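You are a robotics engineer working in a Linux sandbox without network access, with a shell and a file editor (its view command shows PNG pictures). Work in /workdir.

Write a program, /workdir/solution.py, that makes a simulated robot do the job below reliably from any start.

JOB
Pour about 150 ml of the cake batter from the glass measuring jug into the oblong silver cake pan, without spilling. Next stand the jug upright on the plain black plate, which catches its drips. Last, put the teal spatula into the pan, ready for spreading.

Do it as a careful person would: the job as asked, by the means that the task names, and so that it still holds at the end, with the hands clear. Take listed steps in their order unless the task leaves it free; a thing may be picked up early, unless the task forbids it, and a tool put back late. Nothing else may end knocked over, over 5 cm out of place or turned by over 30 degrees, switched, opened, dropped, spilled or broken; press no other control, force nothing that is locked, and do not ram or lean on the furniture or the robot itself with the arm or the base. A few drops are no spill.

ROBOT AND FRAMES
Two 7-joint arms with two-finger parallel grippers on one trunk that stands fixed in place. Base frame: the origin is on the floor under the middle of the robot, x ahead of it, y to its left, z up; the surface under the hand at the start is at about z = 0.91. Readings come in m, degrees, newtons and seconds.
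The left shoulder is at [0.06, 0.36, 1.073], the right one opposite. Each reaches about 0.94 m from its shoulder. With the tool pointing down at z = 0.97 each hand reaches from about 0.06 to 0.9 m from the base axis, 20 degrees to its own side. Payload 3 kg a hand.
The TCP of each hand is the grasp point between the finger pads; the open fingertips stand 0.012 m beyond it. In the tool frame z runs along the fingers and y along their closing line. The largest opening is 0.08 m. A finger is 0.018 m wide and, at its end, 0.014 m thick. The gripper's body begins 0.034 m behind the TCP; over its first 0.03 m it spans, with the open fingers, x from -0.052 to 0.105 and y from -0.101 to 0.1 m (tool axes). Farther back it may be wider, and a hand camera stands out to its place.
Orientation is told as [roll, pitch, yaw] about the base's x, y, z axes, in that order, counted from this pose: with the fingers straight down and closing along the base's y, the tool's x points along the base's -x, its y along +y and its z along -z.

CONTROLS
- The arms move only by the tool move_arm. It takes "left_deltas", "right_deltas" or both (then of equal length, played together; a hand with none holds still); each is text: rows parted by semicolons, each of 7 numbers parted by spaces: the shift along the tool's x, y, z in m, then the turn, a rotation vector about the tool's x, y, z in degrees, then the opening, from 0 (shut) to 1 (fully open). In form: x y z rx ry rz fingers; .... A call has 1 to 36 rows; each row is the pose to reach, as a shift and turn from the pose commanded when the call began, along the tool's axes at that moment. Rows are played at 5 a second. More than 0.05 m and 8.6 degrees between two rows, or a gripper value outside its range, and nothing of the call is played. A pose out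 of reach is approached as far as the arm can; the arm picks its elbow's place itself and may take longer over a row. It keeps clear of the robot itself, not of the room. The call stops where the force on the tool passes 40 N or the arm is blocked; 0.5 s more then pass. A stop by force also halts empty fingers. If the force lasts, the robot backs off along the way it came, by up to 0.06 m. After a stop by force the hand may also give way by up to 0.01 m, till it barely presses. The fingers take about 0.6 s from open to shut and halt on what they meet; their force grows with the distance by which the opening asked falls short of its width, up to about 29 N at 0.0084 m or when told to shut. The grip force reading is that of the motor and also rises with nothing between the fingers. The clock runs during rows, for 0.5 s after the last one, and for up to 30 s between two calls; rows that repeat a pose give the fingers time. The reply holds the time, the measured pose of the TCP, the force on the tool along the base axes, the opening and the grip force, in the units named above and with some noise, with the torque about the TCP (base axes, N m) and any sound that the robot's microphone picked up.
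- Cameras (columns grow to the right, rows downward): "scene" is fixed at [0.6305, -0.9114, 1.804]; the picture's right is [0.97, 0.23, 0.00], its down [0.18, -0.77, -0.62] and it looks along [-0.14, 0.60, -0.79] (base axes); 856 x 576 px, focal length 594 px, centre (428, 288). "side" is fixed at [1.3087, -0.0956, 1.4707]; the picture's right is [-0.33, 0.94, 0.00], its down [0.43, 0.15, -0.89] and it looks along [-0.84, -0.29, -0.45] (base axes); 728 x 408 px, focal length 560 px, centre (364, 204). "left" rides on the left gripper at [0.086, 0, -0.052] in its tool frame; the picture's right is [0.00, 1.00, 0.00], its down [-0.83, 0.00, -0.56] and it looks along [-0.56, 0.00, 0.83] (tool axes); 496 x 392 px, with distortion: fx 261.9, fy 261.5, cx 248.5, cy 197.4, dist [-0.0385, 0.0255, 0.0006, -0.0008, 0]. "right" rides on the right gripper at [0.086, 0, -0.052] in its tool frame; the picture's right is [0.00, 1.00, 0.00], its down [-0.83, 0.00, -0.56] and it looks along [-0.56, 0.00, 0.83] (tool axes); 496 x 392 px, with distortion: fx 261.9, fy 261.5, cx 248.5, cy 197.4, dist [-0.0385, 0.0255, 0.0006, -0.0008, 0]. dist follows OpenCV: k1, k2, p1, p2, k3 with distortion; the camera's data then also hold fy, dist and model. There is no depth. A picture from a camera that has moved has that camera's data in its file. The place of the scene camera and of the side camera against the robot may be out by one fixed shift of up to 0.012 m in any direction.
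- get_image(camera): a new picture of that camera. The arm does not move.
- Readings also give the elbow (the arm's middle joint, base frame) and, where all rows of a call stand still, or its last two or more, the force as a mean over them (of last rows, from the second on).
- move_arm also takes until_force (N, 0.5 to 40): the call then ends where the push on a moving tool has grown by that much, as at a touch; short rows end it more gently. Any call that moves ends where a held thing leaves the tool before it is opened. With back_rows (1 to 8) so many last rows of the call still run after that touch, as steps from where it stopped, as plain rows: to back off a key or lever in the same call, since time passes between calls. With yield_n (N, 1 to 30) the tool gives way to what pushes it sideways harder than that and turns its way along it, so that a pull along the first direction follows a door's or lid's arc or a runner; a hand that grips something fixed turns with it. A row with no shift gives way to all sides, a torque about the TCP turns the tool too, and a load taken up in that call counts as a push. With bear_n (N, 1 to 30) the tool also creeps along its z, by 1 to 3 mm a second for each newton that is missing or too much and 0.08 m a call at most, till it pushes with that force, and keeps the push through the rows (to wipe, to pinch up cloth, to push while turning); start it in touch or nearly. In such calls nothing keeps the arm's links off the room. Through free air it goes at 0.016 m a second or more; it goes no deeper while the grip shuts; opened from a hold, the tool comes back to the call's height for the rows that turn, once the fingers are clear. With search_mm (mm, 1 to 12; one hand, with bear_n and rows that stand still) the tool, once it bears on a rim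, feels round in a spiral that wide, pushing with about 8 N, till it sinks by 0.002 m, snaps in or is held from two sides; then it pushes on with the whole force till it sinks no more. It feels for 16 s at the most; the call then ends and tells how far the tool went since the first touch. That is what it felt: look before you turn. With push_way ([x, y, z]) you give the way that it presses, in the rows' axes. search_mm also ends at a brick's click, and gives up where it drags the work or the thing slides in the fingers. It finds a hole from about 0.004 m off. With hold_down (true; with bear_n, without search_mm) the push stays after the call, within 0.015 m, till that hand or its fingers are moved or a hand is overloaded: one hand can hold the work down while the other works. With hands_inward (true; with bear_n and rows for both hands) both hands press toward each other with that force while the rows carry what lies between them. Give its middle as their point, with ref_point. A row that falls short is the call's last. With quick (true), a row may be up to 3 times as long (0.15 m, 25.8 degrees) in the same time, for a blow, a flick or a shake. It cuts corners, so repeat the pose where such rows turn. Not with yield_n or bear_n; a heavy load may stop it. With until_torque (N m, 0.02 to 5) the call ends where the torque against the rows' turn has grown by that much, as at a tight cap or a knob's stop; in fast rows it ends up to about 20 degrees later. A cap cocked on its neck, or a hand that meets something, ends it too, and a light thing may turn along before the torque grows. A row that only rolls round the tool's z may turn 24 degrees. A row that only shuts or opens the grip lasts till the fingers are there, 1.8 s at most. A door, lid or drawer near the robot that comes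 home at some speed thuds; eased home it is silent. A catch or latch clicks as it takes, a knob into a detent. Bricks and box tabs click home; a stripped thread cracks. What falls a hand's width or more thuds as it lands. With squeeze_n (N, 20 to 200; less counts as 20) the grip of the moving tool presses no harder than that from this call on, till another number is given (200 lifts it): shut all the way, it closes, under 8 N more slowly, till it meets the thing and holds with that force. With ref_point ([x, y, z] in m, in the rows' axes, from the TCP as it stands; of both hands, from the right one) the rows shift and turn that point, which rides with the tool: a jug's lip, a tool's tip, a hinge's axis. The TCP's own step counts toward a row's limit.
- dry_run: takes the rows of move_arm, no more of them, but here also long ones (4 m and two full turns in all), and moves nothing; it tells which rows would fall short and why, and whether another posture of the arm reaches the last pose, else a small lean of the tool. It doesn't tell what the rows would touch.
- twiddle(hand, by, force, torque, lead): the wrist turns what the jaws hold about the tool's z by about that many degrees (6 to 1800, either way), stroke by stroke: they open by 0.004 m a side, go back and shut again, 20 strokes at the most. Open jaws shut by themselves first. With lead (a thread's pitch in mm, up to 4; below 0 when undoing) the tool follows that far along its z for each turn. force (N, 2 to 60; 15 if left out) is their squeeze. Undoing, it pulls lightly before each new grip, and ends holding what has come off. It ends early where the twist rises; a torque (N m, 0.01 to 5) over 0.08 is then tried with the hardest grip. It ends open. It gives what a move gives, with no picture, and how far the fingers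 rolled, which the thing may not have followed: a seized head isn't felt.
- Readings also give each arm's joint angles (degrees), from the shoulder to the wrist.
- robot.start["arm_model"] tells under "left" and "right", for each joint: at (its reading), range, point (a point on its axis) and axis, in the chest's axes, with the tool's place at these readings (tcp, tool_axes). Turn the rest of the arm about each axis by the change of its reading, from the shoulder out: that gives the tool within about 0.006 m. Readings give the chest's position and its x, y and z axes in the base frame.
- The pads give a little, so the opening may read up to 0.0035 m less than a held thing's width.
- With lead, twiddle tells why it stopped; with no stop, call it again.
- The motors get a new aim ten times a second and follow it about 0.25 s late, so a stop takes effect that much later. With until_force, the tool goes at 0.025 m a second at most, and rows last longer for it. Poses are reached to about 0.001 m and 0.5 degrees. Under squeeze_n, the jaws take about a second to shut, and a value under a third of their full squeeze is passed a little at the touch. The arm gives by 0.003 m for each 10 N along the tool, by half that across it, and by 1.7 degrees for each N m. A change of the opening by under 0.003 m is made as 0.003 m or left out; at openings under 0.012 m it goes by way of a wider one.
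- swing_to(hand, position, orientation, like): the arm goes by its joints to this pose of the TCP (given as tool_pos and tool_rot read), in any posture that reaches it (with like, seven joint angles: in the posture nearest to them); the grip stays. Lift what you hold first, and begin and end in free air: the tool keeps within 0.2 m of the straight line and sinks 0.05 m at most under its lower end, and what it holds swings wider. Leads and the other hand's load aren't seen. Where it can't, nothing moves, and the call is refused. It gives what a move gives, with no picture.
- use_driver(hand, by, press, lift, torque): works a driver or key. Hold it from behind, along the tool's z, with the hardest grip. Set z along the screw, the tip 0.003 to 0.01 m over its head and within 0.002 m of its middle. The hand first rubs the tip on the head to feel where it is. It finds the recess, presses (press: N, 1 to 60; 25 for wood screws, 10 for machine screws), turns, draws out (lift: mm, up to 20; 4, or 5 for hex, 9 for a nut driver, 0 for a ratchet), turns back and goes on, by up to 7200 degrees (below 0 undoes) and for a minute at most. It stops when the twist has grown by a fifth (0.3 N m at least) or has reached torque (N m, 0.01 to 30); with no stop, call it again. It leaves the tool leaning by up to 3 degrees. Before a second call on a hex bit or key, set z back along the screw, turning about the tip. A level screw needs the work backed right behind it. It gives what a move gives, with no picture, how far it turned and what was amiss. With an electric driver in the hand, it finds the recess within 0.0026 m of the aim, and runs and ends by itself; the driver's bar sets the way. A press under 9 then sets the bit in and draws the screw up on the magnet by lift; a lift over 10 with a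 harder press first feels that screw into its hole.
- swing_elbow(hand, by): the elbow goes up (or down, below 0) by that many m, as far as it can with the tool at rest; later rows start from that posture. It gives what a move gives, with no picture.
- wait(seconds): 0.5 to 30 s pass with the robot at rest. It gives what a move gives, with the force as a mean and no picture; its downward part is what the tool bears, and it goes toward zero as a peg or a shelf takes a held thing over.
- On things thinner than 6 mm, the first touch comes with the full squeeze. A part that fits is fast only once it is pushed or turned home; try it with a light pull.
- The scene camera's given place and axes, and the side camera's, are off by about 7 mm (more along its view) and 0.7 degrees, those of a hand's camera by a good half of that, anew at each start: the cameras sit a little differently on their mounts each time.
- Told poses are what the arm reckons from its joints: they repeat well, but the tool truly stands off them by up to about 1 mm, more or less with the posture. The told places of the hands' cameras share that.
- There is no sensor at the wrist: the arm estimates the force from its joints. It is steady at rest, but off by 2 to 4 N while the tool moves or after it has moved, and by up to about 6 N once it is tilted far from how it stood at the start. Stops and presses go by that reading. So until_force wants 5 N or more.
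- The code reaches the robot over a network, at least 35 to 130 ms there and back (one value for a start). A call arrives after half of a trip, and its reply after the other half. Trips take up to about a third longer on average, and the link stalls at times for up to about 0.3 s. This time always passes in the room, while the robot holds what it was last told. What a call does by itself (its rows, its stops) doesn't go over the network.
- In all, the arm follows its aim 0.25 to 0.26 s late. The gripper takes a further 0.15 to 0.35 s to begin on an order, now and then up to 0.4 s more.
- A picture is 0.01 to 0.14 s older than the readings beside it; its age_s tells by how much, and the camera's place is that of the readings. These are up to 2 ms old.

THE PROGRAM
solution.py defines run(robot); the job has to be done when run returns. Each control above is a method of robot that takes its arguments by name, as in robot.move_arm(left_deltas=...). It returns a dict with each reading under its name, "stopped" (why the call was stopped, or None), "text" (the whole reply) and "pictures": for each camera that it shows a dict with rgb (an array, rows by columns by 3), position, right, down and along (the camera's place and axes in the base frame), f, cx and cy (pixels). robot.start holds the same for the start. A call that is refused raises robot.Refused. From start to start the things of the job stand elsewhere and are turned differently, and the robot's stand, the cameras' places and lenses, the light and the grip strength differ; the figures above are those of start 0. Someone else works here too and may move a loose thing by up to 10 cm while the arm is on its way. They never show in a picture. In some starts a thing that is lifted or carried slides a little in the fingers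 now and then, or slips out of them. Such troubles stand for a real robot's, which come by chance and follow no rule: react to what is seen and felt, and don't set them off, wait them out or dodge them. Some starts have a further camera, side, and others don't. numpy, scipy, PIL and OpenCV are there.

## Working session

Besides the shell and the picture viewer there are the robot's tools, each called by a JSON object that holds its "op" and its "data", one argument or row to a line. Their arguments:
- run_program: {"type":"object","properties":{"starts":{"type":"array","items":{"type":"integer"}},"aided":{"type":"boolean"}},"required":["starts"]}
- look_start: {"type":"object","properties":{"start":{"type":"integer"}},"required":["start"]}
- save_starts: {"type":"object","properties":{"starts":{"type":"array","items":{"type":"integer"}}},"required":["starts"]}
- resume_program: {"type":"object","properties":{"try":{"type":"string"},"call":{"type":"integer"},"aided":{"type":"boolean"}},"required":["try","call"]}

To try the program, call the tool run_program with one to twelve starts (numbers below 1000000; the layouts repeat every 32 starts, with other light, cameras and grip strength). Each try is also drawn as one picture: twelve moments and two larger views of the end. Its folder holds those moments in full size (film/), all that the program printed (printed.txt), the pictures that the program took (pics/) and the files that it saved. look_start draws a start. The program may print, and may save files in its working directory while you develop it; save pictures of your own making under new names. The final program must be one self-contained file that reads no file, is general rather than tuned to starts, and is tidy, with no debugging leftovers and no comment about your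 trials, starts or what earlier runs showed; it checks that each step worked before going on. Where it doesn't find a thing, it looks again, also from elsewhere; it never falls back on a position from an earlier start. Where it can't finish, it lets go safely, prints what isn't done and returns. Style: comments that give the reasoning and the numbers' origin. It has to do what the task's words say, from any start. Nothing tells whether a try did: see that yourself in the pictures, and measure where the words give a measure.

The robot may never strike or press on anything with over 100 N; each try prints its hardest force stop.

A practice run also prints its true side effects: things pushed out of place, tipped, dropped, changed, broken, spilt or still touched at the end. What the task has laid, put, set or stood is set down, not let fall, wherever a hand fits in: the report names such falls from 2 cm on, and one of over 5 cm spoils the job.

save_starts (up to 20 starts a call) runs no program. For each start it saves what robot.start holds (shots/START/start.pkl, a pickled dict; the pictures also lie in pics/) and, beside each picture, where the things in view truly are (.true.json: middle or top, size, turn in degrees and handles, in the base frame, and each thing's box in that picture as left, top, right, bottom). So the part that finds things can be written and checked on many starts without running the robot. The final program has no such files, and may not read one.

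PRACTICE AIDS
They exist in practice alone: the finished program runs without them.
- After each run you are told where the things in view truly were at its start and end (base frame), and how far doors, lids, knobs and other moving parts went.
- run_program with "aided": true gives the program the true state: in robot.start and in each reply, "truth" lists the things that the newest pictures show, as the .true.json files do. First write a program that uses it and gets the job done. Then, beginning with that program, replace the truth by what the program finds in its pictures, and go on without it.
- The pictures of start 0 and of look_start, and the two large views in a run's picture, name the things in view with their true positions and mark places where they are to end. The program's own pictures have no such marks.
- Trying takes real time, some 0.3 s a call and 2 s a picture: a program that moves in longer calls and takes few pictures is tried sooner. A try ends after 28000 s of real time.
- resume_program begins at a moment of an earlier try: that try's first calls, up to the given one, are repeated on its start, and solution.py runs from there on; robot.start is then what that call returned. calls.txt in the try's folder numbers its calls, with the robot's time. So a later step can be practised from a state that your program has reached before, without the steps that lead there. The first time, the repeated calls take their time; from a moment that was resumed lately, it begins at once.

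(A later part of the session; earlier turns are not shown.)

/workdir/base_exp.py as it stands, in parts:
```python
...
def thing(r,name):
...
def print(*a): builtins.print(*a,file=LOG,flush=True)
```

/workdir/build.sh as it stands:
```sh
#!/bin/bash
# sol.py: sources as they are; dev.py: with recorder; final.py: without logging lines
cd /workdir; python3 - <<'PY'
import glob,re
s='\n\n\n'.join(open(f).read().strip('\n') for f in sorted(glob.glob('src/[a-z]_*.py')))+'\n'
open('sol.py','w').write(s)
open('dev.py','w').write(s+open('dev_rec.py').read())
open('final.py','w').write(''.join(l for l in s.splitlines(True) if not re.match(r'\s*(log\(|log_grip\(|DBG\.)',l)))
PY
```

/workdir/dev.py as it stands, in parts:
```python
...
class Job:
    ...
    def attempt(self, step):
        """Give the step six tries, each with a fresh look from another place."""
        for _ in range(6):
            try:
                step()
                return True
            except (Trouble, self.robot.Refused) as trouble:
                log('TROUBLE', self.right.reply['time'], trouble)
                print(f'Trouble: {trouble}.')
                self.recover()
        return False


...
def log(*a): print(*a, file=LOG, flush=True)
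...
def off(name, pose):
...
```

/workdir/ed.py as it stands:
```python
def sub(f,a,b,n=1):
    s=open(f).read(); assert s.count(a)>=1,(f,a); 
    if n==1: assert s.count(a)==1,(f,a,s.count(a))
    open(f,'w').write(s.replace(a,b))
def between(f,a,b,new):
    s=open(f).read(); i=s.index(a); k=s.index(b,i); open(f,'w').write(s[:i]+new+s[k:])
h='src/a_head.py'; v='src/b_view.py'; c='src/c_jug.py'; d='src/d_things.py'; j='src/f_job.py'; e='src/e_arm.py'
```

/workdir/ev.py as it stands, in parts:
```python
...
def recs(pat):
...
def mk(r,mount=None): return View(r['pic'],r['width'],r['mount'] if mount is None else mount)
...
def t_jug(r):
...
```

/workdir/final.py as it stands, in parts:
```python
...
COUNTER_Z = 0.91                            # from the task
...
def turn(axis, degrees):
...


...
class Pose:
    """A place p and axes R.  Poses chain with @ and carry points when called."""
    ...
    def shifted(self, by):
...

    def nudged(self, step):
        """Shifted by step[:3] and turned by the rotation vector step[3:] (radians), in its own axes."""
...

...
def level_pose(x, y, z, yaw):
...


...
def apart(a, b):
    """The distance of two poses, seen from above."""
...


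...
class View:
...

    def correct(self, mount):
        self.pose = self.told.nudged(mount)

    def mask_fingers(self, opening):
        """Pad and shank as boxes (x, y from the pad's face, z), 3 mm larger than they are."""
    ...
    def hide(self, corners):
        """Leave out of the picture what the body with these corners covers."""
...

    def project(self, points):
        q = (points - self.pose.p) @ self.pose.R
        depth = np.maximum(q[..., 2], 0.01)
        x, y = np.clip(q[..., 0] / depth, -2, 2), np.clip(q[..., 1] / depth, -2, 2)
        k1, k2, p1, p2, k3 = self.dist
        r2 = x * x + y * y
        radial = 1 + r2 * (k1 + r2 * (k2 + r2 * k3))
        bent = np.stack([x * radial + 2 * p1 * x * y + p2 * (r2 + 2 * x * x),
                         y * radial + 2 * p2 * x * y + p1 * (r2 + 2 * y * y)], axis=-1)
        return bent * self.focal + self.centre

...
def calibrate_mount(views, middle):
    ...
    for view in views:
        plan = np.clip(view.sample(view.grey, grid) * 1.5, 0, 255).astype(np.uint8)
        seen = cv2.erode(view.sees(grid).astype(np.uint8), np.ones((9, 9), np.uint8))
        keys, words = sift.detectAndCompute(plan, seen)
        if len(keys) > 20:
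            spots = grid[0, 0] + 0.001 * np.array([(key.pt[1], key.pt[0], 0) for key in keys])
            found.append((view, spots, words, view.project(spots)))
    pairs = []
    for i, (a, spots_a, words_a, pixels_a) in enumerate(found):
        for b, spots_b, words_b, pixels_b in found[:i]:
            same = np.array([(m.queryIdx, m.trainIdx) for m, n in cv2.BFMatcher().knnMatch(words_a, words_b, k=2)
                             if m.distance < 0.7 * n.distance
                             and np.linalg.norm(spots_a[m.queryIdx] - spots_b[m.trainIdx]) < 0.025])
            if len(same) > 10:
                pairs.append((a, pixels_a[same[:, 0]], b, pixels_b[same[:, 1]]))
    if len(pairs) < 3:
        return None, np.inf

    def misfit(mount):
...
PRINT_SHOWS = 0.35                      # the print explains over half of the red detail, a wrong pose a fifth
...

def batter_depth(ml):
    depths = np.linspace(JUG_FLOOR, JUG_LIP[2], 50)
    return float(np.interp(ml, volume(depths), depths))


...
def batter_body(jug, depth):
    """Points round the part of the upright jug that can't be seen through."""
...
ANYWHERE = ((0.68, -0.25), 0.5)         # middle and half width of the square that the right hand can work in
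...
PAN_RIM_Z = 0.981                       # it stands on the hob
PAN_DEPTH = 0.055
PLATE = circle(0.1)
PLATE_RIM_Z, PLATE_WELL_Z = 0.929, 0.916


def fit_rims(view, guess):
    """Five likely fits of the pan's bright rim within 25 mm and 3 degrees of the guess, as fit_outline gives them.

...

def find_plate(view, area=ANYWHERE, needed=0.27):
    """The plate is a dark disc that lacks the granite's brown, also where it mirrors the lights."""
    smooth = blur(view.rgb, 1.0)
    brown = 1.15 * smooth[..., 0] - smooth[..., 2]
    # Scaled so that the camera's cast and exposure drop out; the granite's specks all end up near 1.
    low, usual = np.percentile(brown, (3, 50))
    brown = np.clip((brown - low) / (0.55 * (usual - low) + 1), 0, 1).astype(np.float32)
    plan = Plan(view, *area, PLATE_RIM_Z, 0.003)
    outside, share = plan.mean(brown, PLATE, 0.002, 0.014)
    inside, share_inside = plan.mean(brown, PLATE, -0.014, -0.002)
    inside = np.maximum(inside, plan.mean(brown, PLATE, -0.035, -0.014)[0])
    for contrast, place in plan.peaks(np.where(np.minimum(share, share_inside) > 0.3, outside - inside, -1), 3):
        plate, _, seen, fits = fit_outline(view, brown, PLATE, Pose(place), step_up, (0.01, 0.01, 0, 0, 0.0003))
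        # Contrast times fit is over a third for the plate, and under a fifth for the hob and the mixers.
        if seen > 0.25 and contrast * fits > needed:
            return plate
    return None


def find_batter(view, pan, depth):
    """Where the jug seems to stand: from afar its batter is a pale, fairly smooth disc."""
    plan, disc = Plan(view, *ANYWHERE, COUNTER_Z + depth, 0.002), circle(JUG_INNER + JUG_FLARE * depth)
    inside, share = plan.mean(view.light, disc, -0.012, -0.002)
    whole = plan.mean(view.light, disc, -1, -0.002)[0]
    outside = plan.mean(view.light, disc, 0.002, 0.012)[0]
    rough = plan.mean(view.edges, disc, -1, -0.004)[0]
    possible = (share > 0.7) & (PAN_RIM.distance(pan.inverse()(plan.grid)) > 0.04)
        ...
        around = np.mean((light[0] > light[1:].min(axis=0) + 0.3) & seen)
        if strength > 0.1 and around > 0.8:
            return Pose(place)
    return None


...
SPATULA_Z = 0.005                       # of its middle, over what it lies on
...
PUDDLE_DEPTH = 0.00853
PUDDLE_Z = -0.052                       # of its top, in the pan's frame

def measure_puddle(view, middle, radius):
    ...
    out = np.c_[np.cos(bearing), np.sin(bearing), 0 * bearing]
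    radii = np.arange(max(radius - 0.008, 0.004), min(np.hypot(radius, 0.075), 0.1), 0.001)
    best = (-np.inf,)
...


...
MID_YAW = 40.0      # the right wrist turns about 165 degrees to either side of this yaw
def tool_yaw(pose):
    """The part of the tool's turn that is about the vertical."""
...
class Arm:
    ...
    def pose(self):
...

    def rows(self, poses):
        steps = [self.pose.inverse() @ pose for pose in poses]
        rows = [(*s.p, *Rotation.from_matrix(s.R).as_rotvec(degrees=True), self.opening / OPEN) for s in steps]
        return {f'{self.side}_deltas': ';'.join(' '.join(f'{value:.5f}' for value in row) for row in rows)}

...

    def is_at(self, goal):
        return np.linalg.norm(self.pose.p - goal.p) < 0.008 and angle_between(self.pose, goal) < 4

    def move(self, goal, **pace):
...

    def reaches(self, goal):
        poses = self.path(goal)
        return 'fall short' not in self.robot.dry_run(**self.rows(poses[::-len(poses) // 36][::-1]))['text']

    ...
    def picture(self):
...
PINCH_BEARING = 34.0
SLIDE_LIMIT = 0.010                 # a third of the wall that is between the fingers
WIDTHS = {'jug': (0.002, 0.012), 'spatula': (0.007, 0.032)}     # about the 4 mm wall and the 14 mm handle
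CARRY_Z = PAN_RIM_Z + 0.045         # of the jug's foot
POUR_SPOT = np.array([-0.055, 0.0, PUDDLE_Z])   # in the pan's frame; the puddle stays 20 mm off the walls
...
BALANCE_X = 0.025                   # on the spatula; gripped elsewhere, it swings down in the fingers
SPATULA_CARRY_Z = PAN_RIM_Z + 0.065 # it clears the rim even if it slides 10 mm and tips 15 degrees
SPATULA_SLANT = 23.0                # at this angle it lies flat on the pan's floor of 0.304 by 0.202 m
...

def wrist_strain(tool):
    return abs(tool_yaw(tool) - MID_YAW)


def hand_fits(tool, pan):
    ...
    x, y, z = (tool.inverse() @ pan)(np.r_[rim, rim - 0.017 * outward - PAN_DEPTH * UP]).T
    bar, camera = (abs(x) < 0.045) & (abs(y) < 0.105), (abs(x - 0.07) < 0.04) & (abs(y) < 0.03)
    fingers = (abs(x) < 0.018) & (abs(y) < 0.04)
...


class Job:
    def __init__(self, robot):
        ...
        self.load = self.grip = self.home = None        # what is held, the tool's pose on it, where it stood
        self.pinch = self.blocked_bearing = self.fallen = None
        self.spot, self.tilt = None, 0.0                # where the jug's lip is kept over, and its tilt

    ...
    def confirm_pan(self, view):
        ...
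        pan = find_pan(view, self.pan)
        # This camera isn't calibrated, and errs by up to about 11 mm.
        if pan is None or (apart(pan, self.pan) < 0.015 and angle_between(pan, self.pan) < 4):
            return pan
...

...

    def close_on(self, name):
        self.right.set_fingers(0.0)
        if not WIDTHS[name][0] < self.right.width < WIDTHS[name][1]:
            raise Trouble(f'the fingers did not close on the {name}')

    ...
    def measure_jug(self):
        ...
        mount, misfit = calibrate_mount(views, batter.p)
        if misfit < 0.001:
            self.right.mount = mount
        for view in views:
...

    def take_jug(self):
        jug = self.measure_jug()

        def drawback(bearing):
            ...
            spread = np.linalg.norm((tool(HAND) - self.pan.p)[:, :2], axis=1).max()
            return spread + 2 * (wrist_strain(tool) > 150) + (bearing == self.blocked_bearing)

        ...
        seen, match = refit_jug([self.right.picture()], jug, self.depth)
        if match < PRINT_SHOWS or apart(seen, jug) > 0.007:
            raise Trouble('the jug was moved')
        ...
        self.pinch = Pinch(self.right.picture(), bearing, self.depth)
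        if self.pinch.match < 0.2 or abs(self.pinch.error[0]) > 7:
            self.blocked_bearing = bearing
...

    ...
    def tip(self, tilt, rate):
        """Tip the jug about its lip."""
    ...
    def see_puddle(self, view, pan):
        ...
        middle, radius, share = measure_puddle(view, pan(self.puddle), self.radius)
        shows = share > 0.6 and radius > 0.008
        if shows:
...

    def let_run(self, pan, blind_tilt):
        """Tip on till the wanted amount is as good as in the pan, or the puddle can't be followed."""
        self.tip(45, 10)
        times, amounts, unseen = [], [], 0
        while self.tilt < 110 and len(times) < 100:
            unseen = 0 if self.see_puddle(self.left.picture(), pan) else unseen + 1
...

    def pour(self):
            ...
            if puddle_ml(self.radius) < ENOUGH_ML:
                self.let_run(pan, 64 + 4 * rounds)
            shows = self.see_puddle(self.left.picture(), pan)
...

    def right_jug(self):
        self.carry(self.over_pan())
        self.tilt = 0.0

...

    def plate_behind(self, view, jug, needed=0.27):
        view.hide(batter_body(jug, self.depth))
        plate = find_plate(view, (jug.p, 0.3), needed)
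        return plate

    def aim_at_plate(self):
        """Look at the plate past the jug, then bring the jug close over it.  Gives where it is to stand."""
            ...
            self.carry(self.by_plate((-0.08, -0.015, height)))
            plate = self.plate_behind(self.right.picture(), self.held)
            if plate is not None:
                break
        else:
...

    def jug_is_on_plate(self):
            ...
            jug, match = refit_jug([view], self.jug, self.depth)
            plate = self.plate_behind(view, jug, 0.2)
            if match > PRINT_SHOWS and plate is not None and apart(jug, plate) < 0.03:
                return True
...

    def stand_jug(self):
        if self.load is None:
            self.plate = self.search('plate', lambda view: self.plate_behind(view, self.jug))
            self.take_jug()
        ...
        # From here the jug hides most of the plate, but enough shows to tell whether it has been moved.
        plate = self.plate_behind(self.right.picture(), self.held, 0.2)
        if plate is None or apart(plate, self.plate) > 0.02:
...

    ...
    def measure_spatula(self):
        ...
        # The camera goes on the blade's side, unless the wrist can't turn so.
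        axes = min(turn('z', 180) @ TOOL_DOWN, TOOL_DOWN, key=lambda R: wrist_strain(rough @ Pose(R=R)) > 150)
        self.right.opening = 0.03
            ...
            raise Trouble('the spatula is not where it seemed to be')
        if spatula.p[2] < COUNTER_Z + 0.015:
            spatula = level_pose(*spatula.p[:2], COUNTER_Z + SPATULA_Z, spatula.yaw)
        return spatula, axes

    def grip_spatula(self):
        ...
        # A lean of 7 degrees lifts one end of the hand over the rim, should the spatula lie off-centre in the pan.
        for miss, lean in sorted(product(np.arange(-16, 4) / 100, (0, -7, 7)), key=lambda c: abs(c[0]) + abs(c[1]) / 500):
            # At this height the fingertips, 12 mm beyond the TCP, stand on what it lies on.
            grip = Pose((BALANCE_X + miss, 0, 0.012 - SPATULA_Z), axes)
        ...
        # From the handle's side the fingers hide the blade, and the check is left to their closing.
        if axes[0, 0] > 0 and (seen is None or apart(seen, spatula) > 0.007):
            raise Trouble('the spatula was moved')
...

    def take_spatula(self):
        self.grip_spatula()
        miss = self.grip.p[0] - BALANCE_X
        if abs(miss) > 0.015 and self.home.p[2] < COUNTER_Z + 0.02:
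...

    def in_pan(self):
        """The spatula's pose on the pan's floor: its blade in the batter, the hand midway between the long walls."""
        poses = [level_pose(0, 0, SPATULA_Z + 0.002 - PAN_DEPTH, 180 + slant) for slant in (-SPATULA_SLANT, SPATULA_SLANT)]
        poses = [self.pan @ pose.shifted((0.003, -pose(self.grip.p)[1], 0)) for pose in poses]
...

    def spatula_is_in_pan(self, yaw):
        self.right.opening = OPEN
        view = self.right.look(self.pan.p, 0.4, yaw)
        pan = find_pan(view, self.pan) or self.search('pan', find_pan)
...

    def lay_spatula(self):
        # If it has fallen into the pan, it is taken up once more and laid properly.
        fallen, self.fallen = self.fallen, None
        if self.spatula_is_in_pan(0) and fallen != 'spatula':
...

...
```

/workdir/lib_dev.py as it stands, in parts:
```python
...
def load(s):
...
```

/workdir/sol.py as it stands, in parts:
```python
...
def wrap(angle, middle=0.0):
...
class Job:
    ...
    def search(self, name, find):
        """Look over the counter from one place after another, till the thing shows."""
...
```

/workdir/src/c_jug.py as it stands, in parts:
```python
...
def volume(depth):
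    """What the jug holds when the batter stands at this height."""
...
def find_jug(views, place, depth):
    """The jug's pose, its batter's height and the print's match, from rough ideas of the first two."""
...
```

```bash
cd /workdir && cat ev.py && cat dev_rec.py && cat show.sh && ls runs | tail -30 && cat q13.py
```

```text
import sys,time; from lib_dev import *
DBG=[]
import os; os.system('./build.sh'); exec(open('sol.py').read())
def recs(pat):
    for f in sorted(glob.glob(f'runs/{pat}/rec.pkl')):
        R=pickle.load(open(f,'rb')); yield f.split('/')[1],R
def mk(r,mount=None): return View(r['pic'],r['width'],r['mount'] if mount is None else mount)
def t_pan(r):
    t=r['truth']['oblong cake pan']; return level_pose(*t['centre'][:2],PAN_RIM_Z,wrap(2*(t['yaw']-90))/2)
def t_jug(r):
    j=r['truth']['glass measuring jug']; return level_pose(*j['centre'][:2],j['centre'][2]-0.055,j['yaw'])@Pose((0.0168,0,0))
def t_plate(r): return Pose((*r['truth']['side plate']['centre'][:2],PLATE_RIM_Z))
def t_sp(r):
    t=r['truth']['teal spatula']; return level_pose(*t['centre'],t['yaw'])


# ---- dev only
import pickle, inspect, traceback
LOG = open('log.txt', 'w'); DBG = []
def log(*a): print(*a, file=LOG, flush=True)
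REC = []; TRUTH = {}
def _picture(self):
    r = self.robot.get_image(camera=self.side)
    now = {t['name']: t for t in r.get('truth', None) or []}
    TRUTH.update(now)
    tag = '/'.join([f.function for f in inspect.stack(0)[1:5] if f.function not in ('look', 'run', '<listcomp>', '_run', '<module>', 'attempt')][::-1])
    REC.append(dict(tag=tag, side=self.side, pic=r['pictures'][self.side], width=self.width, truth=dict(TRUTH), fresh=list(now), time=self.reply['time'], mount=self.mount, tool=(self.pose.p, self.pose.R)))
    return View(r['pictures'][self.side], self.width, self.mount)
Arm.picture = _picture
_play = Arm.play
def _logged(self, poses, **o):
    s = _play(self, poses, **o)
    if (s and 'as much as was asked' not in s) or 'out of reach' in self.reply['text'] or 'clear of' in self.reply['text']: log('  STOP', self.side, self.reply['time'], s, o, self.pose.p, self.width, self.reply[self.side + '_wrist_force'], [l for l in self.reply['text'].split('\n') if 'reach' in l or 'clear' in l])
    return s
Arm.play = _logged
_run = run
def run(robot):
    TRUTH.update({t['name']: t for t in robot.start.get('truth', None) or []})
    try: _run(robot)
    except Exception: log(traceback.format_exc()); print('CRASH')
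    finally: pickle.dump(REC, open('rec.pkl', 'wb'))
NAMES = dict(jug='glass measuring jug', pan='oblong cake pan', plate='side plate', spatula='teal spatula')
def off(name, pose):
    if pose is None: return 'None'
    t = TRUTH.get(NAMES[name])
    if t is None: return '[%.4f %.4f %.4f yaw %.1f]' % (*pose.p, pose.yaw)
    T = level_pose(*t['centre'], t['yaw'] - 90 * (name == 'pan')) @ Pose((0.0168 * (name == 'jug'), 0, 0))
    return '[%.1f %.1f yaw %.1f%s]' % (*(1000 * (pose.p - T.p))[:2], 0 if name == 'plate' else wrap(pose.yaw - T.yaw), ' z %.0f tilt %.0f/%s' % (1000 * (pose.p - T.p)[2], pose.tilt, t['tilt']) if name == 'spatula' else '')
def in_hand(job):
    t = TRUTH.get(NAMES.get(job.load))
    if t is None: return ''
    return 'true-in-hand %s tilt %s w %.4f' % ((1000 * (job.held.inverse()(t['centre']) - ((-0.0168, 0, 0.055) if job.load == 'jug' else 0))).round(0), t['tilt'], job.right.width)
def log_grip(job, seat):
    REC[-1]['grip'] = seat; REC[-1]['depth'] = job.depth
    log('  hold t %.1f match %.2f slide %.1f bearing %.1f twist %.1f' % (job.right.reply['time'], DBG[-1], 1000 * seat[1], seat[0], seat[2]), in_hand(job))
#!/bin/bash
# short digest of logs
for d in runs/$1*; do echo "== $d"; grep -v "^  puddle\|^  hold" $d/log.txt | sed 's/np.float64//g; s/\([0-9]\.[0-9][0-9][0-9][0-9]\)[0-9]*/\1/g' | cut -c1-${2:-170}; grep "^  puddle" $d/log.txt | tail -1; grep "^  hold" $d/log.txt | awk '{printf "%s/%s ", $5, $7} END {print ""}'; done
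019_start10
019_start12
019_start13
019_start2
019_start3
019_start5
019_start6
019_start7
020_start0
020_start11
021_start18
021_start5
022_start18
022_start5
023_start34
023_start46
023_start47
023_start48
023_start49
023_start51
024_start0
024_start5
025_start34
025_start36
025_start39
025_start40
025_start41
025_start43
025_start44
025_start49
from ev import *
for name,R in recs('02[2-5]*'):
    out=[]; pinch=None; t0=time.time(); n=0
    for i,r in enumerate(R):
        if r['side']=='right' and r['tag'].endswith('take_jug') and 0.002<r['width']<0.012 and i+1<len(R) and 'grip' in R[i+1]:
            b=34*np.sign(R[i+1]['grip'][0]); pinch=Pinch(mk(r),b,R[i+1]['depth']); out.append('\n     B%.1f/%.2f'%(1000*pinch.error[1],pinch.match))
        elif 'grip' in r:
            s=pinch.follow(mk(r),r['depth']); n+=1
            held=Pose(*r['tool'])@jug_grip(b).inverse(); t=r['truth']['glass measuring jug']
            true=-1000*(held.inverse()(t['centre'])[2]-0.055)
            out.append('%.0f(%.0f)%.2f'%(1000*s[1],true,DBG[-1]))
    if n and name[-2:] in ('43','49','t5','34','36'): print(name,'%.1fs'%((time.time()-t0)/n),*out)
```

```bash
cd /workdir && cat > q14.py <<'EOF'
from ev import *
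import re
for name,R in recs('02[1-5]*'):
    idx=[i for i,r in enumerate(R) if 'measure_jug' in r['tag'] and 'search' not in r['tag']][:4]
    if len(idx)<4: continue
    rs=[R[i] for i in idx]; mount=R[idx[-1]+1]['mount']
    views=[mk(r,mount) for r in rs]
    tj=t_jug(rs[0]); t0=time.time()
    jug,depth,match=find_jug(views,(*(tj.p[:2]+(0.004,-0.003)),0.91),0.04)
    old=re.search(r'match (\S+) V (\d+)',open(f'runs/{name}/log.txt').read()).groups()
    print(name,'V %.0f match %.2f'%(volume(depth),match),'old',old,(1000*(jug.p-tj.p)).round(1),round(wrap(jug.yaw-tj.yaw),1),'%.1fs'%(time.time()-t0),flush=True)
print(R[0]['truth']['glass measuring jug'])
EOF
python3 q14.py
```

```text
022_start18 V 236 match 0.66 old ('0.66', '236') [ 0.2 -0.7  0. ] -1.0 2.2s
022_start5 V 235 match 0.55 old ('0.55', '235') [ 0.2 -2.4  0. ] -0.6 1.9s
023_start46 V 243 match 0.68 old ('0.68', '242') [ 0.9 -0.2  0. ] -0.1 2.4s
023_start47 V 237 match 0.66 old ('0.66', '237') [0.4 2.2 0. ] -0.8 2.5s
023_start48 V 226 match 0.60 old ('0.60', '224') [-1.2 -0.4  0. ] -0.5 2.0s
023_start49 V 261 match 0.60 old ('0.60', '261') [0.2 1.2 0. ] -0.7 2.6s
023_start51 V 267 match 0.72 old ('0.72', '269') [ 1.3 -1.   0. ] -1.0 1.8s
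024_start0 V 240 match 0.63 old ('0.63', '240') [ 0.4 -1.   0. ] -0.6 1.8s
024_start5 V 235 match 0.53 old ('0.53', '235') [ 0.3 -2.5  0. ] -0.4 1.8s
025_start34 V 264 match 0.50 old ('0.50', '264') [-0.7  1.6  0. ] -1.1 2.6s
025_start36 V 223 match 0.57 old ('0.57', '223') [-1.4  0.2  0. ] -0.4 2.3s
025_start39 V 235 match 0.49 old ('0.49', '235') [-1.1 -2.5  0. ] 0.2 1.9s
025_start40 V 226 match 0.58 old ('0.58', '226') [0.  1.6 0. ] -0.5 2.0s
025_start41 V 232 match 0.68 old ('0.68', '232') [0.8 0.7 0. ] -0.7 2.2s
025_start43 V 263 match 0.59 old ('0.59', '263') [0.7 1.1 0. ] -0.2 2.5s
025_start44 V 264 match 0.71 old ('0.71', '266') [ 1.  -1.3  0. ] 0.3 1.7s
025_start49 V 254 match 0.66 old ('0.66', '254') [0.4 0.9 0. ] -0.8 2.4s
{'name': 'glass measuring jug', 'centre': [0.567, -0.409, 0.965], 'size': [0.176, 0.124, 0.111], 'yaw': 71.0, 'tilt': 0, 'foot_top_z': [0.91, 1.021]}
```

```bash
cd /workdir && cp -r src src_old26 && cat > tidy1.py <<'EOF'
from ed import *
# --- view
sub(v,'''    def correct(self, mount):
        self.pose = self.told.nudged(mount)
''','''    def correct(self, mount):
        """Take the camera's offset on its mount into account."""
        self.pose = self.told.nudged(mount)
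''')
sub(v,'''    def project(self, points):
        q =''','''    def project(self, points):
        """The pixels of points in the room, by OpenCV's lens model."""
        q =''')
sub(v,'''    for i, (a, spots_a, words_a, pixels_a) in enumerate(found):
''','''    for i, (a, spots_a, words_a, pixels_a) in enumerate(found):
        # Lowe's ratio test; and no mounting error moves a speck by 25 mm.
''')
# --- jug
sub(c,'''def batter_depth(ml):
''','''def batter_depth(ml):
    """The inverse of volume."""
''')
# --- things
sub(d,'''        if strength > 0.1 and around > 0.8:''','''        # The print and the handle may cover a fifth of the way round.
        if strength > 0.1 and around > 0.8:''')
sub(d,'''def find_plate(view, area=ANYWHERE, needed=0.27):''','''def find_plate(view, area=ANYWHERE, needed=PLATE_SURE):''')
sub(d,'''PLATE_RIM_Z, PLATE_WELL_Z = 0.929, 0.916
''','''PLATE_RIM_Z, PLATE_WELL_Z = 0.929, 0.916
# Its edge's contrast times its fit is over a third; for the hob and other dark things it is under a fifth.
# Where the plate is known to be and the jug hides much of it, the lower bound will do.
PLATE_SURE, PLATE_LIKELY = 0.27, 0.2
''')
sub(d,'''        # Contrast times fit is over a third for the plate, and under a fifth for the hob and the mixers.
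''','')
sub(d,'''PUDDLE_Z = -0.052                       # of its top, in the pan's frame''',
      '''PUDDLE_Z = -0.052                       # of the edge that shows, in the pan's frame''')
sub(d,'''    radii = np.arange(max(radius - 0.008''','''    # Between two looks the puddle gains less than a disc of 75 mm radius, which is the whole 150 ml.
    radii = np.arange(max(radius - 0.008''')
# --- arm
sub(e,'''    def rows(self, poses):
''','''    def rows(self, poses):
        """The poses as the argument of move_arm or dry_run."""
''')
sub(e,'''    def is_at(self, goal):
''','''    def is_at(self, goal):
        # The arm gives by 3 mm for each 10 N and 1.7 degrees for each N m; the bounds allow for a load.
''')
sub(e,'''    def reaches(self, goal):
''','''    def reaches(self, goal):
        """Whether the arm can follow the path there, by a dry run of at most 36 of its poses."""
''')
# --- job
sub(j,'''CARRY_Z = PAN_RIM_Z + 0.045         # of the jug's foot''',
      '''CARRY_Z = PAN_RIM_Z + 0.045         # of the jug's foot; it clears the rim even if it slides to the fingertips''')
sub(j,'''SLIDE_LIMIT = 0.010                 # a third of the wall that is between the fingers
''','''SLIDE_LIMIT = 0.010                 # a third of the wall that is between the fingers
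MOVED = 0.007                       # more than two close views of a thing that stands still differ by
''')
sub(j,'apart(seen, jug) > 0.007','apart(seen, jug) > MOVED')
sub(j,'apart(seen, spatula) > 0.007','apart(seen, spatula) > MOVED')
sub(j,'''SPATULA_CARRY_Z = PAN_RIM_Z + 0.065 # it clears the rim even if it slides 10 mm and tips 15 degrees''',
      '''SPATULA_CARRY_Z = 1.046             # it clears the pan's rim even if it slides 10 mm and tips 15 degrees''')
sub(j,'''def wrist_strain(tool):
    return abs(tool_yaw(tool) - MID_YAW)
''','''def strains_wrist(tool):
    """Whether the pose takes the right wrist to within 15 degrees of the end of its turn."""
    return abs(tool_yaw(tool) - MID_YAW) > 150
''')
sub(j,'(wrist_strain(tool) > 150)','strains_wrist(tool)')
sub(j,'wrist_strain(rough @ Pose(R=R)) > 150','strains_wrist(rough @ Pose(R=R))')
sub(j,'''    bar, camera = (abs(x)''','''    # Bar, camera and fingers as boxes in tool axes, each with the margin added.
    bar, camera = (abs(x)''')
sub(j,'''        self.pinch = self.blocked_bearing = self.fallen = None
''','''        self.pinch = None                               # how the jug sits in the fingers
        self.blocked_bearing = None                     # the side of the handle where a pinch has failed
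        self.fallen = None                              # what has slipped out of the fingers
''')
sub(j,'''        # This camera isn't calibrated, and errs by up to about 11 mm.
''','''        # This camera isn't calibrated; from 0.4 m its error on the mount stays under 15 mm and 4 degrees.
''')
sub(j,'''    def close_on(self, name):
''','''    def close_on(self, name):
        """Shut the fingers, and check by their opening that they have met the thing."""
''')
sub(j,'''        if misfit < 0.001:
''','''        # The specks are found to a fraction of the plan's 1 mm cell, so a larger misfit means false matches.
        if misfit < 0.001:
''')
sub(j,'''    def take_jug(self):
''','''    def take_jug(self):
        """Pinch the jug's wall beside the handle and lift it, with a look before and after the fingers shut."""
''')
sub(j,'''        if self.pinch.match < 0.2 or''','''        # This close the fingers hide much of the print, so it matches less well than from afar.
        if self.pinch.match < 0.2 or''')
sub(j,'''        shows = share > 0.6 and radius > 0.008''','''        # The stream hides part of the edge, but less than 40 %; a disc under 8 mm may be a mere glint.
        shows = share > 0.6 and radius > 0.008''')
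sub(j,'''        """Tip on till the wanted amount is as good as in the pan, or the puddle can't be followed."""
        self.tip(45, 10)
''','''        """Tip on till the wanted amount is as good as in the pan, or the puddle can't be followed.
        If no puddle has shown by blind_tilt, the jug is tipped back, to be watched from another side."""
        self.tip(45, 10)        # just short of where it begins to run
''')
sub(j,'''                self.let_run(pan, 64 + 4 * rounds)''','''                # By 64 degrees a jug that holds 200 ml has begun to pour; later rounds allow for less.
                self.let_run(pan, 64 + 4 * rounds)''')
sub(j,'''    def right_jug(self):
''','''    def right_jug(self):
        """Bring the jug upright again."""
''')
sub(j,'''    def plate_behind(self, view, jug, needed=0.27):
        view.hide(batter_body(jug, self.depth))
        plate = find_plate(view, (jug.p, 0.3), needed)
        log('  plate', off('plate', plate), ['%.2f %.2f %.2f' % d[:3] for d in DBG[-1:]])
        return plate
''','''    def plate_behind(self, view, jug, needed=PLATE_SURE):
        """The plate, looked for round a jug that may hide part of it."""
        view.hide(batter_body(jug, self.depth))
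        return find_plate(view, (jug.p, 0.3), needed)
''')
sub(j,'self.plate_behind(view, jug, 0.2)','self.plate_behind(view, jug, PLATE_LIKELY)')
sub(j,'self.held, 0.2)','self.held, PLATE_LIKELY)')
sub(j,'''            plate = self.plate_behind(self.right.picture(), self.held)
''','''            plate = self.plate_behind(self.right.picture(), self.held)
            log('  plate', off('plate', plate))
''')
sub(j,'''            if match > PRINT_SHOWS and plate is not None and apart(jug, plate) < 0.03:''',
'''            # Within 30 mm of the middle the jug's foot is on the plate's flat.
            if match > PRINT_SHOWS and plate is not None and apart(jug, plate) < 0.03:''')
sub(j,'''    def stand_jug(self):
''','''    def stand_jug(self):
        """Set the jug down on the plate.  If it had to be put down before, it is taken up again."""
''')
sub(j,'''        if spatula.p[2] < COUNTER_Z + 0.015:
''','''        # Within the two views' error of the counter, it lies flat on it.
        if spatula.p[2] < COUNTER_Z + 0.015:
''')
sub(j,'''        for miss, lean in sorted(product(np.arange(-16, 4) / 100, (0, -7, 7)), key=lambda c: abs(c[0]) + abs(c[1]) / 500):
''','''        choices = product(np.arange(-16, 4) / 100, (0, -7, 7))
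        for miss, lean in sorted(choices, key=lambda choice: abs(choice[0]) + abs(choice[1]) / 500):
''')
sub(j,'''    def take_spatula(self):
''','''    def take_spatula(self):
        """Get a grip within 15 mm of the balance point, where the spatula stays level in the fingers."""
''')
between(j,'''        poses = [level_pose(0, 0, SPATULA_Z + 0.002''','''    def spatula_is_in_pan''','''        def drawback(pose):
            return abs(tool_yaw(pose @ self.grip) - self.right.yaw) + 360 * strains_wrist(pose @ self.grip)

        poses = [level_pose(0, 0, SPATULA_Z + 0.002 - PAN_DEPTH, 180 + side * SPATULA_SLANT) for side in (-1, 1)]
        return min((self.pan @ pose.shifted((0.003, -pose(self.grip.p)[1], 0)) for pose in poses), key=drawback)

''')
sub(j,'''    def spatula_is_in_pan(self, yaw):
''','''    def spatula_is_in_pan(self, yaw):
        """Look at the pan, note where it stands, and tell whether both ends of the spatula are inside its rim."""
''')
sub(j,'''    def lay_spatula(self):
        # If it has fallen into the pan, it is taken up once more and laid properly.
''','''    def lay_spatula(self):
        """Lay the spatula flat in the pan.  If it has fallen in, it is taken up once more and laid properly."""
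''')
EOF
python3 tidy1.py && ./build.sh && awk 'length>120 {print FILENAME": "FNR}' final.py; python3 -m pyflakes final.py; python3 -m pycodestyle --max-line-length=120 final.py | head; wc -l final.py
```

```text
1315 final.py
python3.13: No module named pyflakes
python3.13: No module named pycodestyle
```

```bash
cd /workdir && for d in runs/025*; do echo $d $(grep -m1 -o "V [0-9]* misfit" $d/log.txt) $(grep "^  puddle" $d/log.txt | awk '$7>3 && $9>0.6 {print $5; exit}') $(grep "^  puddle" $d/log.txt | awk '{if($5>m)m=$5} END {print m}'); done; python3 - <<'EOF'
import numpy as np
g=np.mgrid[-0.06:0.06:0.001,-0.06:0.06:0.001,0.005:0.111:0.001].reshape(3,-1).T
ins=np.hypot(g[:,0],g[:,1])<0.0435+0.125*g[:,2]; g=g[ins]
for t in (40,45,50,55,58,60,64,68,72,76):
    a=np.radians(t); z=lambda p:-p[...,0]*np.sin(a)+p[...,2]*np.cos(a)
    print(t,(z(g)<z(np.array([0.071,0,0.108]))).sum()/1000)
EOF
```

```text
runs/025_start34 V 264 misfit 55.0 68.4
runs/025_start36 V 223 misfit 59.0 71.5
runs/025_start39 V 235 misfit 59.0 71.3
runs/025_start40 V 226 misfit 59.0 72.1
runs/025_start41 V 232 misfit 57.0 69.0
runs/025_start43 V 263 misfit 61.0 81.8
runs/025_start44 V 266 misfit 55.0 66.0
runs/025_start49 V 254 misfit 55.0 67.4
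40 319.674
45 244.826
50 170.273
55 111.531
58 81.563
60 64.58
64 35.774
68 15.018
72 2.852
76 0.0
```

```bash
cd /workdir && cat > tidy2.py <<'EOF'
from ed import *
sub(j,'''            except (Trouble, self.robot.Refused) as trouble:
''','''            except (Trouble, self.robot.Refused, ValueError) as trouble:    # the last: a fit has broken down
''')
EOF
python3 tidy2.py && ./build.sh && cp dev.py solution.py && python3 -c "
import ast,sys
src=open('final.py').read(); t=ast.parse(src)
import builtins
defined={n.name for n in ast.walk(t) if isinstance(n,(ast.FunctionDef,ast.ClassDef))}|{n.id for n in ast.walk(t) if isinstance(n,ast.Name) and isinstance(n.ctx,ast.Store)}|{a.arg for n in ast.walk(t) if isinstance(n,ast.arguments) for a in n.args+n.kwonlyargs+[x for x in (n.vararg,n.kwarg) if x]}|{(a.asname or a.name) for n in ast.walk(t) if isinstance(n,(ast.Import,ast.ImportFrom)) for a in n.names}|{n.name for n in ast.walk(t) if isinstance(n,ast.ExceptHandler)}
used={n.id for n in ast.walk(t) if isinstance(n,ast.Name) and isinstance(n.ctx,ast.Load)}|{n.attr for n in ast.walk(t) if isinstance(n,ast.Attribute)}
print('undefined',{n.id for n in ast.walk(t) if isinstance(n,ast.Name) and isinstance(n.ctx,ast.Load)}-defined-set(dir(builtins)))
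print('unused',defined-used)
"
```

```text
undefined set()
unused {None, '__call__', 'run', '_', '__init__', '__matmul__'}
```

{"op": "run_program", "data": {
  "starts": [33,35,38,42,45],
  "aided": true
}}

```text
start 33: the program ran to its end; ended at 163 s after 158 calls; force stops 0; side effects: none; picture: runs/026_start33/film.png
truly, at the start (base frame, m): glass measuring jug middle [0.637, -0.557, 0.965], turned -83.0 degrees; oblong cake pan middle [0.665, -0.182, 0.953], turned 93.0 degrees; side plate middle [0.868, -0.487, 0.92], turned -174.0 degrees; teal spatula middle [0.413, -0.464, 0.915], turned -93.0 degrees; beater eject button middle [0.424, -0.695, 1.064], slid to -0.0 (shut 0.0, open 0.004); hand mixer speed slider middle [0.455, -0.692, 1.065], slid to 0.0 (shut 0.0, open 0.012); hand mixer middle [0.42, -0.704, 0.985], turned 95.0 degrees
truly, at the end (base frame, m): glass measuring jug middle [0.854, -0.495, 0.971], turned 25.0 degrees; oblong cake pan middle [0.665, -0.182, 0.953], turned 93.0 degrees; side plate middle [0.868, -0.487, 0.92], turned -174.0 degrees; teal spatula middle [0.668, -0.172, 0.933], turned -153.0 degrees; far left burner knob middle [0.535, 0.319, 0.926], turned to 0.0 degrees (shut 0.0, open 200.0)
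truly, parts that move: beater eject button slides from 0 (shut) to 4 (open) mm: -0 at the start, -0 to -0 on the way, -0 at the end; hand mixer speed slider slides from 0 (shut) to 12 (open) mm: 0 at the start, 0 to 0 on the way, 0 at the end; far left burner knob turns from 0 (shut) to 200 (open) degrees: 0 at the start, 0 to 0 on the way, 0 at the end; stand mixer whisk turns from 0 (shut) to 360 (open) degrees: 0 at the start, 0 to 0 on the way, 0 at the end; top peninsula drawer slides from 0 (shut) to 475 (open) mm: 0 at the start, 0 to 0 on the way, 0 at the end; oven temperature dial turns from 0 (shut) to 260 (open) degrees: 0 at the start, 0 to 0 on the way, 0 at the end; far right burner knob turns from 0 (shut) to 200 (open) degrees: 0 at the start, 0 to 0 on the way, 0 at the end; second peninsula drawer slides from 0 (shut) to 475 (open) mm: 0 at the start, 0 to 0 on the way, 0 at the end
Poured 149 ml.
All done.

start 35: the program ran to its end; ended at 155 s after 161 calls; force stops 0; side effects: none; picture: runs/026_start35/film.png
truly, at the start (base frame, m): glass measuring jug middle [0.605, -0.456, 0.965], turned -91.0 degrees; oblong cake pan middle [0.665, -0.132, 0.953], turned 93.0 degrees; side plate middle [0.888, -0.506, 0.92], turned -98.0 degrees; teal spatula middle [0.417, -0.395, 0.915], turned 89.0 degrees; beater eject button middle [0.424, -0.645, 1.064], slid to -0.0 (shut 0.0, open 0.004); hand mixer speed slider middle [0.455, -0.643, 1.065], slid to 0.0 (shut 0.0, open 0.012); hand mixer middle [0.42, -0.654, 0.985], turned 94.0 degrees
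truly, at the end (base frame, m): glass measuring jug middle [0.87, -0.512, 0.971], turned 24.0 degrees; oblong cake pan middle [0.665, -0.132, 0.953], turned 93.0 degrees; side plate middle [0.888, -0.506, 0.92], turned -98.0 degrees; teal spatula middle [0.66, -0.147, 0.933], turned 156.0 degrees; far left burner knob middle [0.535, 0.369, 0.926], turned to 0.0 degrees (shut 0.0, open 200.0)
truly, parts that move: beater eject button slides from 0 (shut) to 4 (open) mm: -0 at the start, -0 to -0 on the way, -0 at the end; hand mixer speed slider slides from 0 (shut) to 12 (open) mm: 0 at the start, 0 to 0 on the way, 0 at the end; far left burner knob turns from 0 (shut) to 200 (open) degrees: 0 at the start, 0 to 0 on the way, 0 at the end; stand mixer whisk turns from 0 (shut) to 360 (open) degrees: 0 at the start, 0 to 0 on the way, 0 at the end; top peninsula drawer slides from 0 (shut) to 475 (open) mm: 0 at the start, 0 to 0 on the way, 0 at the end; second peninsula drawer slides from 0 (shut) to 475 (open) mm: 0 at the start, 0 to 0 on the way, 0 at the end; oven temperature dial turns from 0 (shut) to 260 (open) degrees: 0 at the start, 0 to 0 on the way, 0 at the end
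Poured 152 ml.
All done.

start 38: the program ran to its end; ended at 164 s after 150 calls; force stops 0; side effects: none; picture: runs/026_start38/film.png
truly, at the start (base frame, m): glass measuring jug middle [0.537, -0.442, 0.965], turned 105.0 degrees; oblong cake pan middle [0.615, -0.132, 0.953], turned 93.0 degrees; side plate middle [0.809, -0.454, 0.92], turned 124.0 degrees; teal spatula middle [0.367, -0.395, 0.915], turned 89.0 degrees; hand mixer speed slider middle [0.405, -0.643, 1.065], slid to 0.0 (shut 0.0, open 0.012); beater eject button middle [0.374, -0.645, 1.064], slid to -0.0 (shut 0.0, open 0.004); hand mixer middle [0.37, -0.654, 0.985], turned 94.0 degrees; measuring spoon middle [0.466, -0.729, 0.929], turned -65.0 degrees
truly, at the end (base frame, m): glass measuring jug middle [0.795, -0.464, 0.971], turned 29.0 degrees; oblong cake pan middle [0.615, -0.132, 0.953], turned 93.0 degrees; side plate middle [0.809, -0.454, 0.92], turned 124.0 degrees; teal spatula middle [0.615, -0.13, 0.933], turned 168.0 degrees; far left burner knob middle [0.485, 0.369, 0.926], turned to 0.0 degrees (shut 0.0, open 200.0); far right burner knob middle [0.583, 0.369, 0.926], turned to 0.0 degrees (shut 0.0, open 200.0)
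truly, parts that move: hand mixer speed slider slides from 0 (shut) to 12 (open) mm: 0 at the start, 0 to 0 on the way, 0 at the end; beater eject button slides from 0 (shut) to 4 (open) mm: -0 at the start, -0 to -0 on the way, -0 at the end; far left burner knob turns from 0 (shut) to 200 (open) degrees: 0 at the start, 0 to 0 on the way, 0 at the end; far right burner knob turns from 0 (shut) to 200 (open) degrees: 0 at the start, 0 to 0 on the way, 0 at the end; top peninsula drawer slides from 0 (shut) to 475 (open) mm: 0 at the start, 0 to 0 on the way, 0 at the end; oven temperature dial turns from 0 (shut) to 260 (open) degrees: 0 at the start, 0 to 0 on the way, 0 at the end; stand mixer whisk turns from 0 (shut) to 360 (open) degrees: 0 at the start, 0 to 0 on the way, 0 at the end; second peninsula drawer slides from 0 (shut) to 475 (open) mm: 0 at the start, 0 to 0 on the way, 0 at the end
Poured 149 ml.
All done.

start 42: the program ran to its end; ended at 169 s after 160 calls; force stops 0; side effects: none; picture: runs/026_start42/film.png
truly, at the start (base frame, m): glass measuring jug middle [0.592, -0.42, 0.965], turned -152.0 degrees; oblong cake pan middle [0.665, -0.132, 0.953], turned 93.0 degrees; side plate middle [0.908, -0.459, 0.92], turned 92.0 degrees; teal spatula middle [0.417, -0.394, 0.915], turned 89.0 degrees; hand mixer speed slider middle [0.455, -0.642, 1.065], slid to 0.0 (shut 0.0, open 0.012); beater eject button middle [0.424, -0.645, 1.064], slid to -0.0 (shut 0.0, open 0.004); hand mixer middle [0.42, -0.654, 0.985], turned 95.0 degrees; stand mixer whisk middle [0.74, -0.847, 1.314], turned to 0.0 degrees (shut 0.0, open 360.0); measuring spoon middle [0.516, -0.728, 0.929], turned -65.0 degrees
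truly, at the end (base frame, m): glass measuring jug middle [0.893, -0.469, 0.971], turned 27.0 degrees; oblong cake pan middle [0.665, -0.132, 0.953], turned 93.0 degrees; side plate middle [0.908, -0.459, 0.92], turned 92.0 degrees; teal spatula middle [0.662, -0.135, 0.933], turned 161.0 degrees; far left burner knob middle [0.535, 0.369, 0.926], turned to 0.0 degrees (shut 0.0, open 200.0)
truly, parts that move: hand mixer speed slider slides from 0 (shut) to 12 (open) mm: 0 at the start, 0 to 0 on the way, 0 at the end; beater eject button slides from 0 (shut) to 4 (open) mm: -0 at the start, -0 to -0 on the way, -0 at the end; stand mixer whisk turns from 0 (shut) to 360 (open) degrees: 0 at the start, 0 to 0 on the way, 0 at the end; far left burner knob turns from 0 (shut) to 200 (open) degrees: 0 at the start, 0 to 0 on the way, 0 at the end; top peninsula drawer slides from 0 (shut) to 475 (open) mm: 0 at the start, 0 to 0 on the way, 0 at the end; second peninsula drawer slides from 0 (shut) to 475 (open) mm: 0 at the start, 0 to 0 on the way, 0 at the end; oven temperature dial turns from 0 (shut) to 260 (open) degrees: 0 at the start, 0 to 0 on the way, 0 at the end
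Poured 152 ml.
All done.

start 45: the program ran to its end; ended at 168 s after 151 calls; force stops 0; side effects: none; picture: runs/026_start45/film.png
truly, at the start (base frame, m): glass measuring jug middle [0.515, -0.483, 0.965], turned 15.0 degrees; oblong cake pan middle [0.615, -0.132, 0.953], turned 93.0 degrees; side plate middle [0.782, -0.42, 0.92], turned -167.0 degrees; teal spatula middle [0.367, -0.395, 0.915], turned 89.0 degrees; beater eject button middle [0.374, -0.645, 1.064], slid to -0.0 (shut 0.0, open 0.004); hand mixer speed slider middle [0.405, -0.643, 1.065], slid to 0.0 (shut 0.0, open 0.012); hand mixer middle [0.37, -0.654, 0.985], turned 94.0 degrees; measuring spoon middle [0.466, -0.729, 0.929], turned -65.0 degrees
truly, at the end (base frame, m): glass measuring jug middle [0.767, -0.429, 0.971], turned 29.0 degrees; oblong cake pan middle [0.615, -0.132, 0.953], turned 93.0 degrees; side plate middle [0.782, -0.42, 0.92], turned -167.0 degrees; teal spatula middle [0.616, -0.138, 0.933], turned 160.0 degrees
truly, parts that move: beater eject button slides from 0 (shut) to 4 (open) mm: -0 at the start, -0 to -0 on the way, -0 at the end; hand mixer speed slider slides from 0 (shut) to 12 (open) mm: 0 at the start, 0 to 0 on the way, 0 at the end; far left burner knob turns from 0 (shut) to 200 (open) degrees: 0 at the start, 0 to 0 on the way, 0 at the end; far right burner knob turns from 0 (shut) to 200 (open) degrees: 0 at the start, 0 to 0 on the way, 0 at the end; top peninsula drawer slides from 0 (shut) to 475 (open) mm: 0 at the start, 0 to 0 on the way, 0 at the end; oven temperature dial turns from 0 (shut) to 260 (open) degrees: 0 at the start, 0 to 0 on the way, 0 at the end; second peninsula drawer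 slides from 0 (shut) to 475 (open) mm: 0 at the start, 0 to 0 on the way, 0 at the end
Poured 149 ml.
All done.
```

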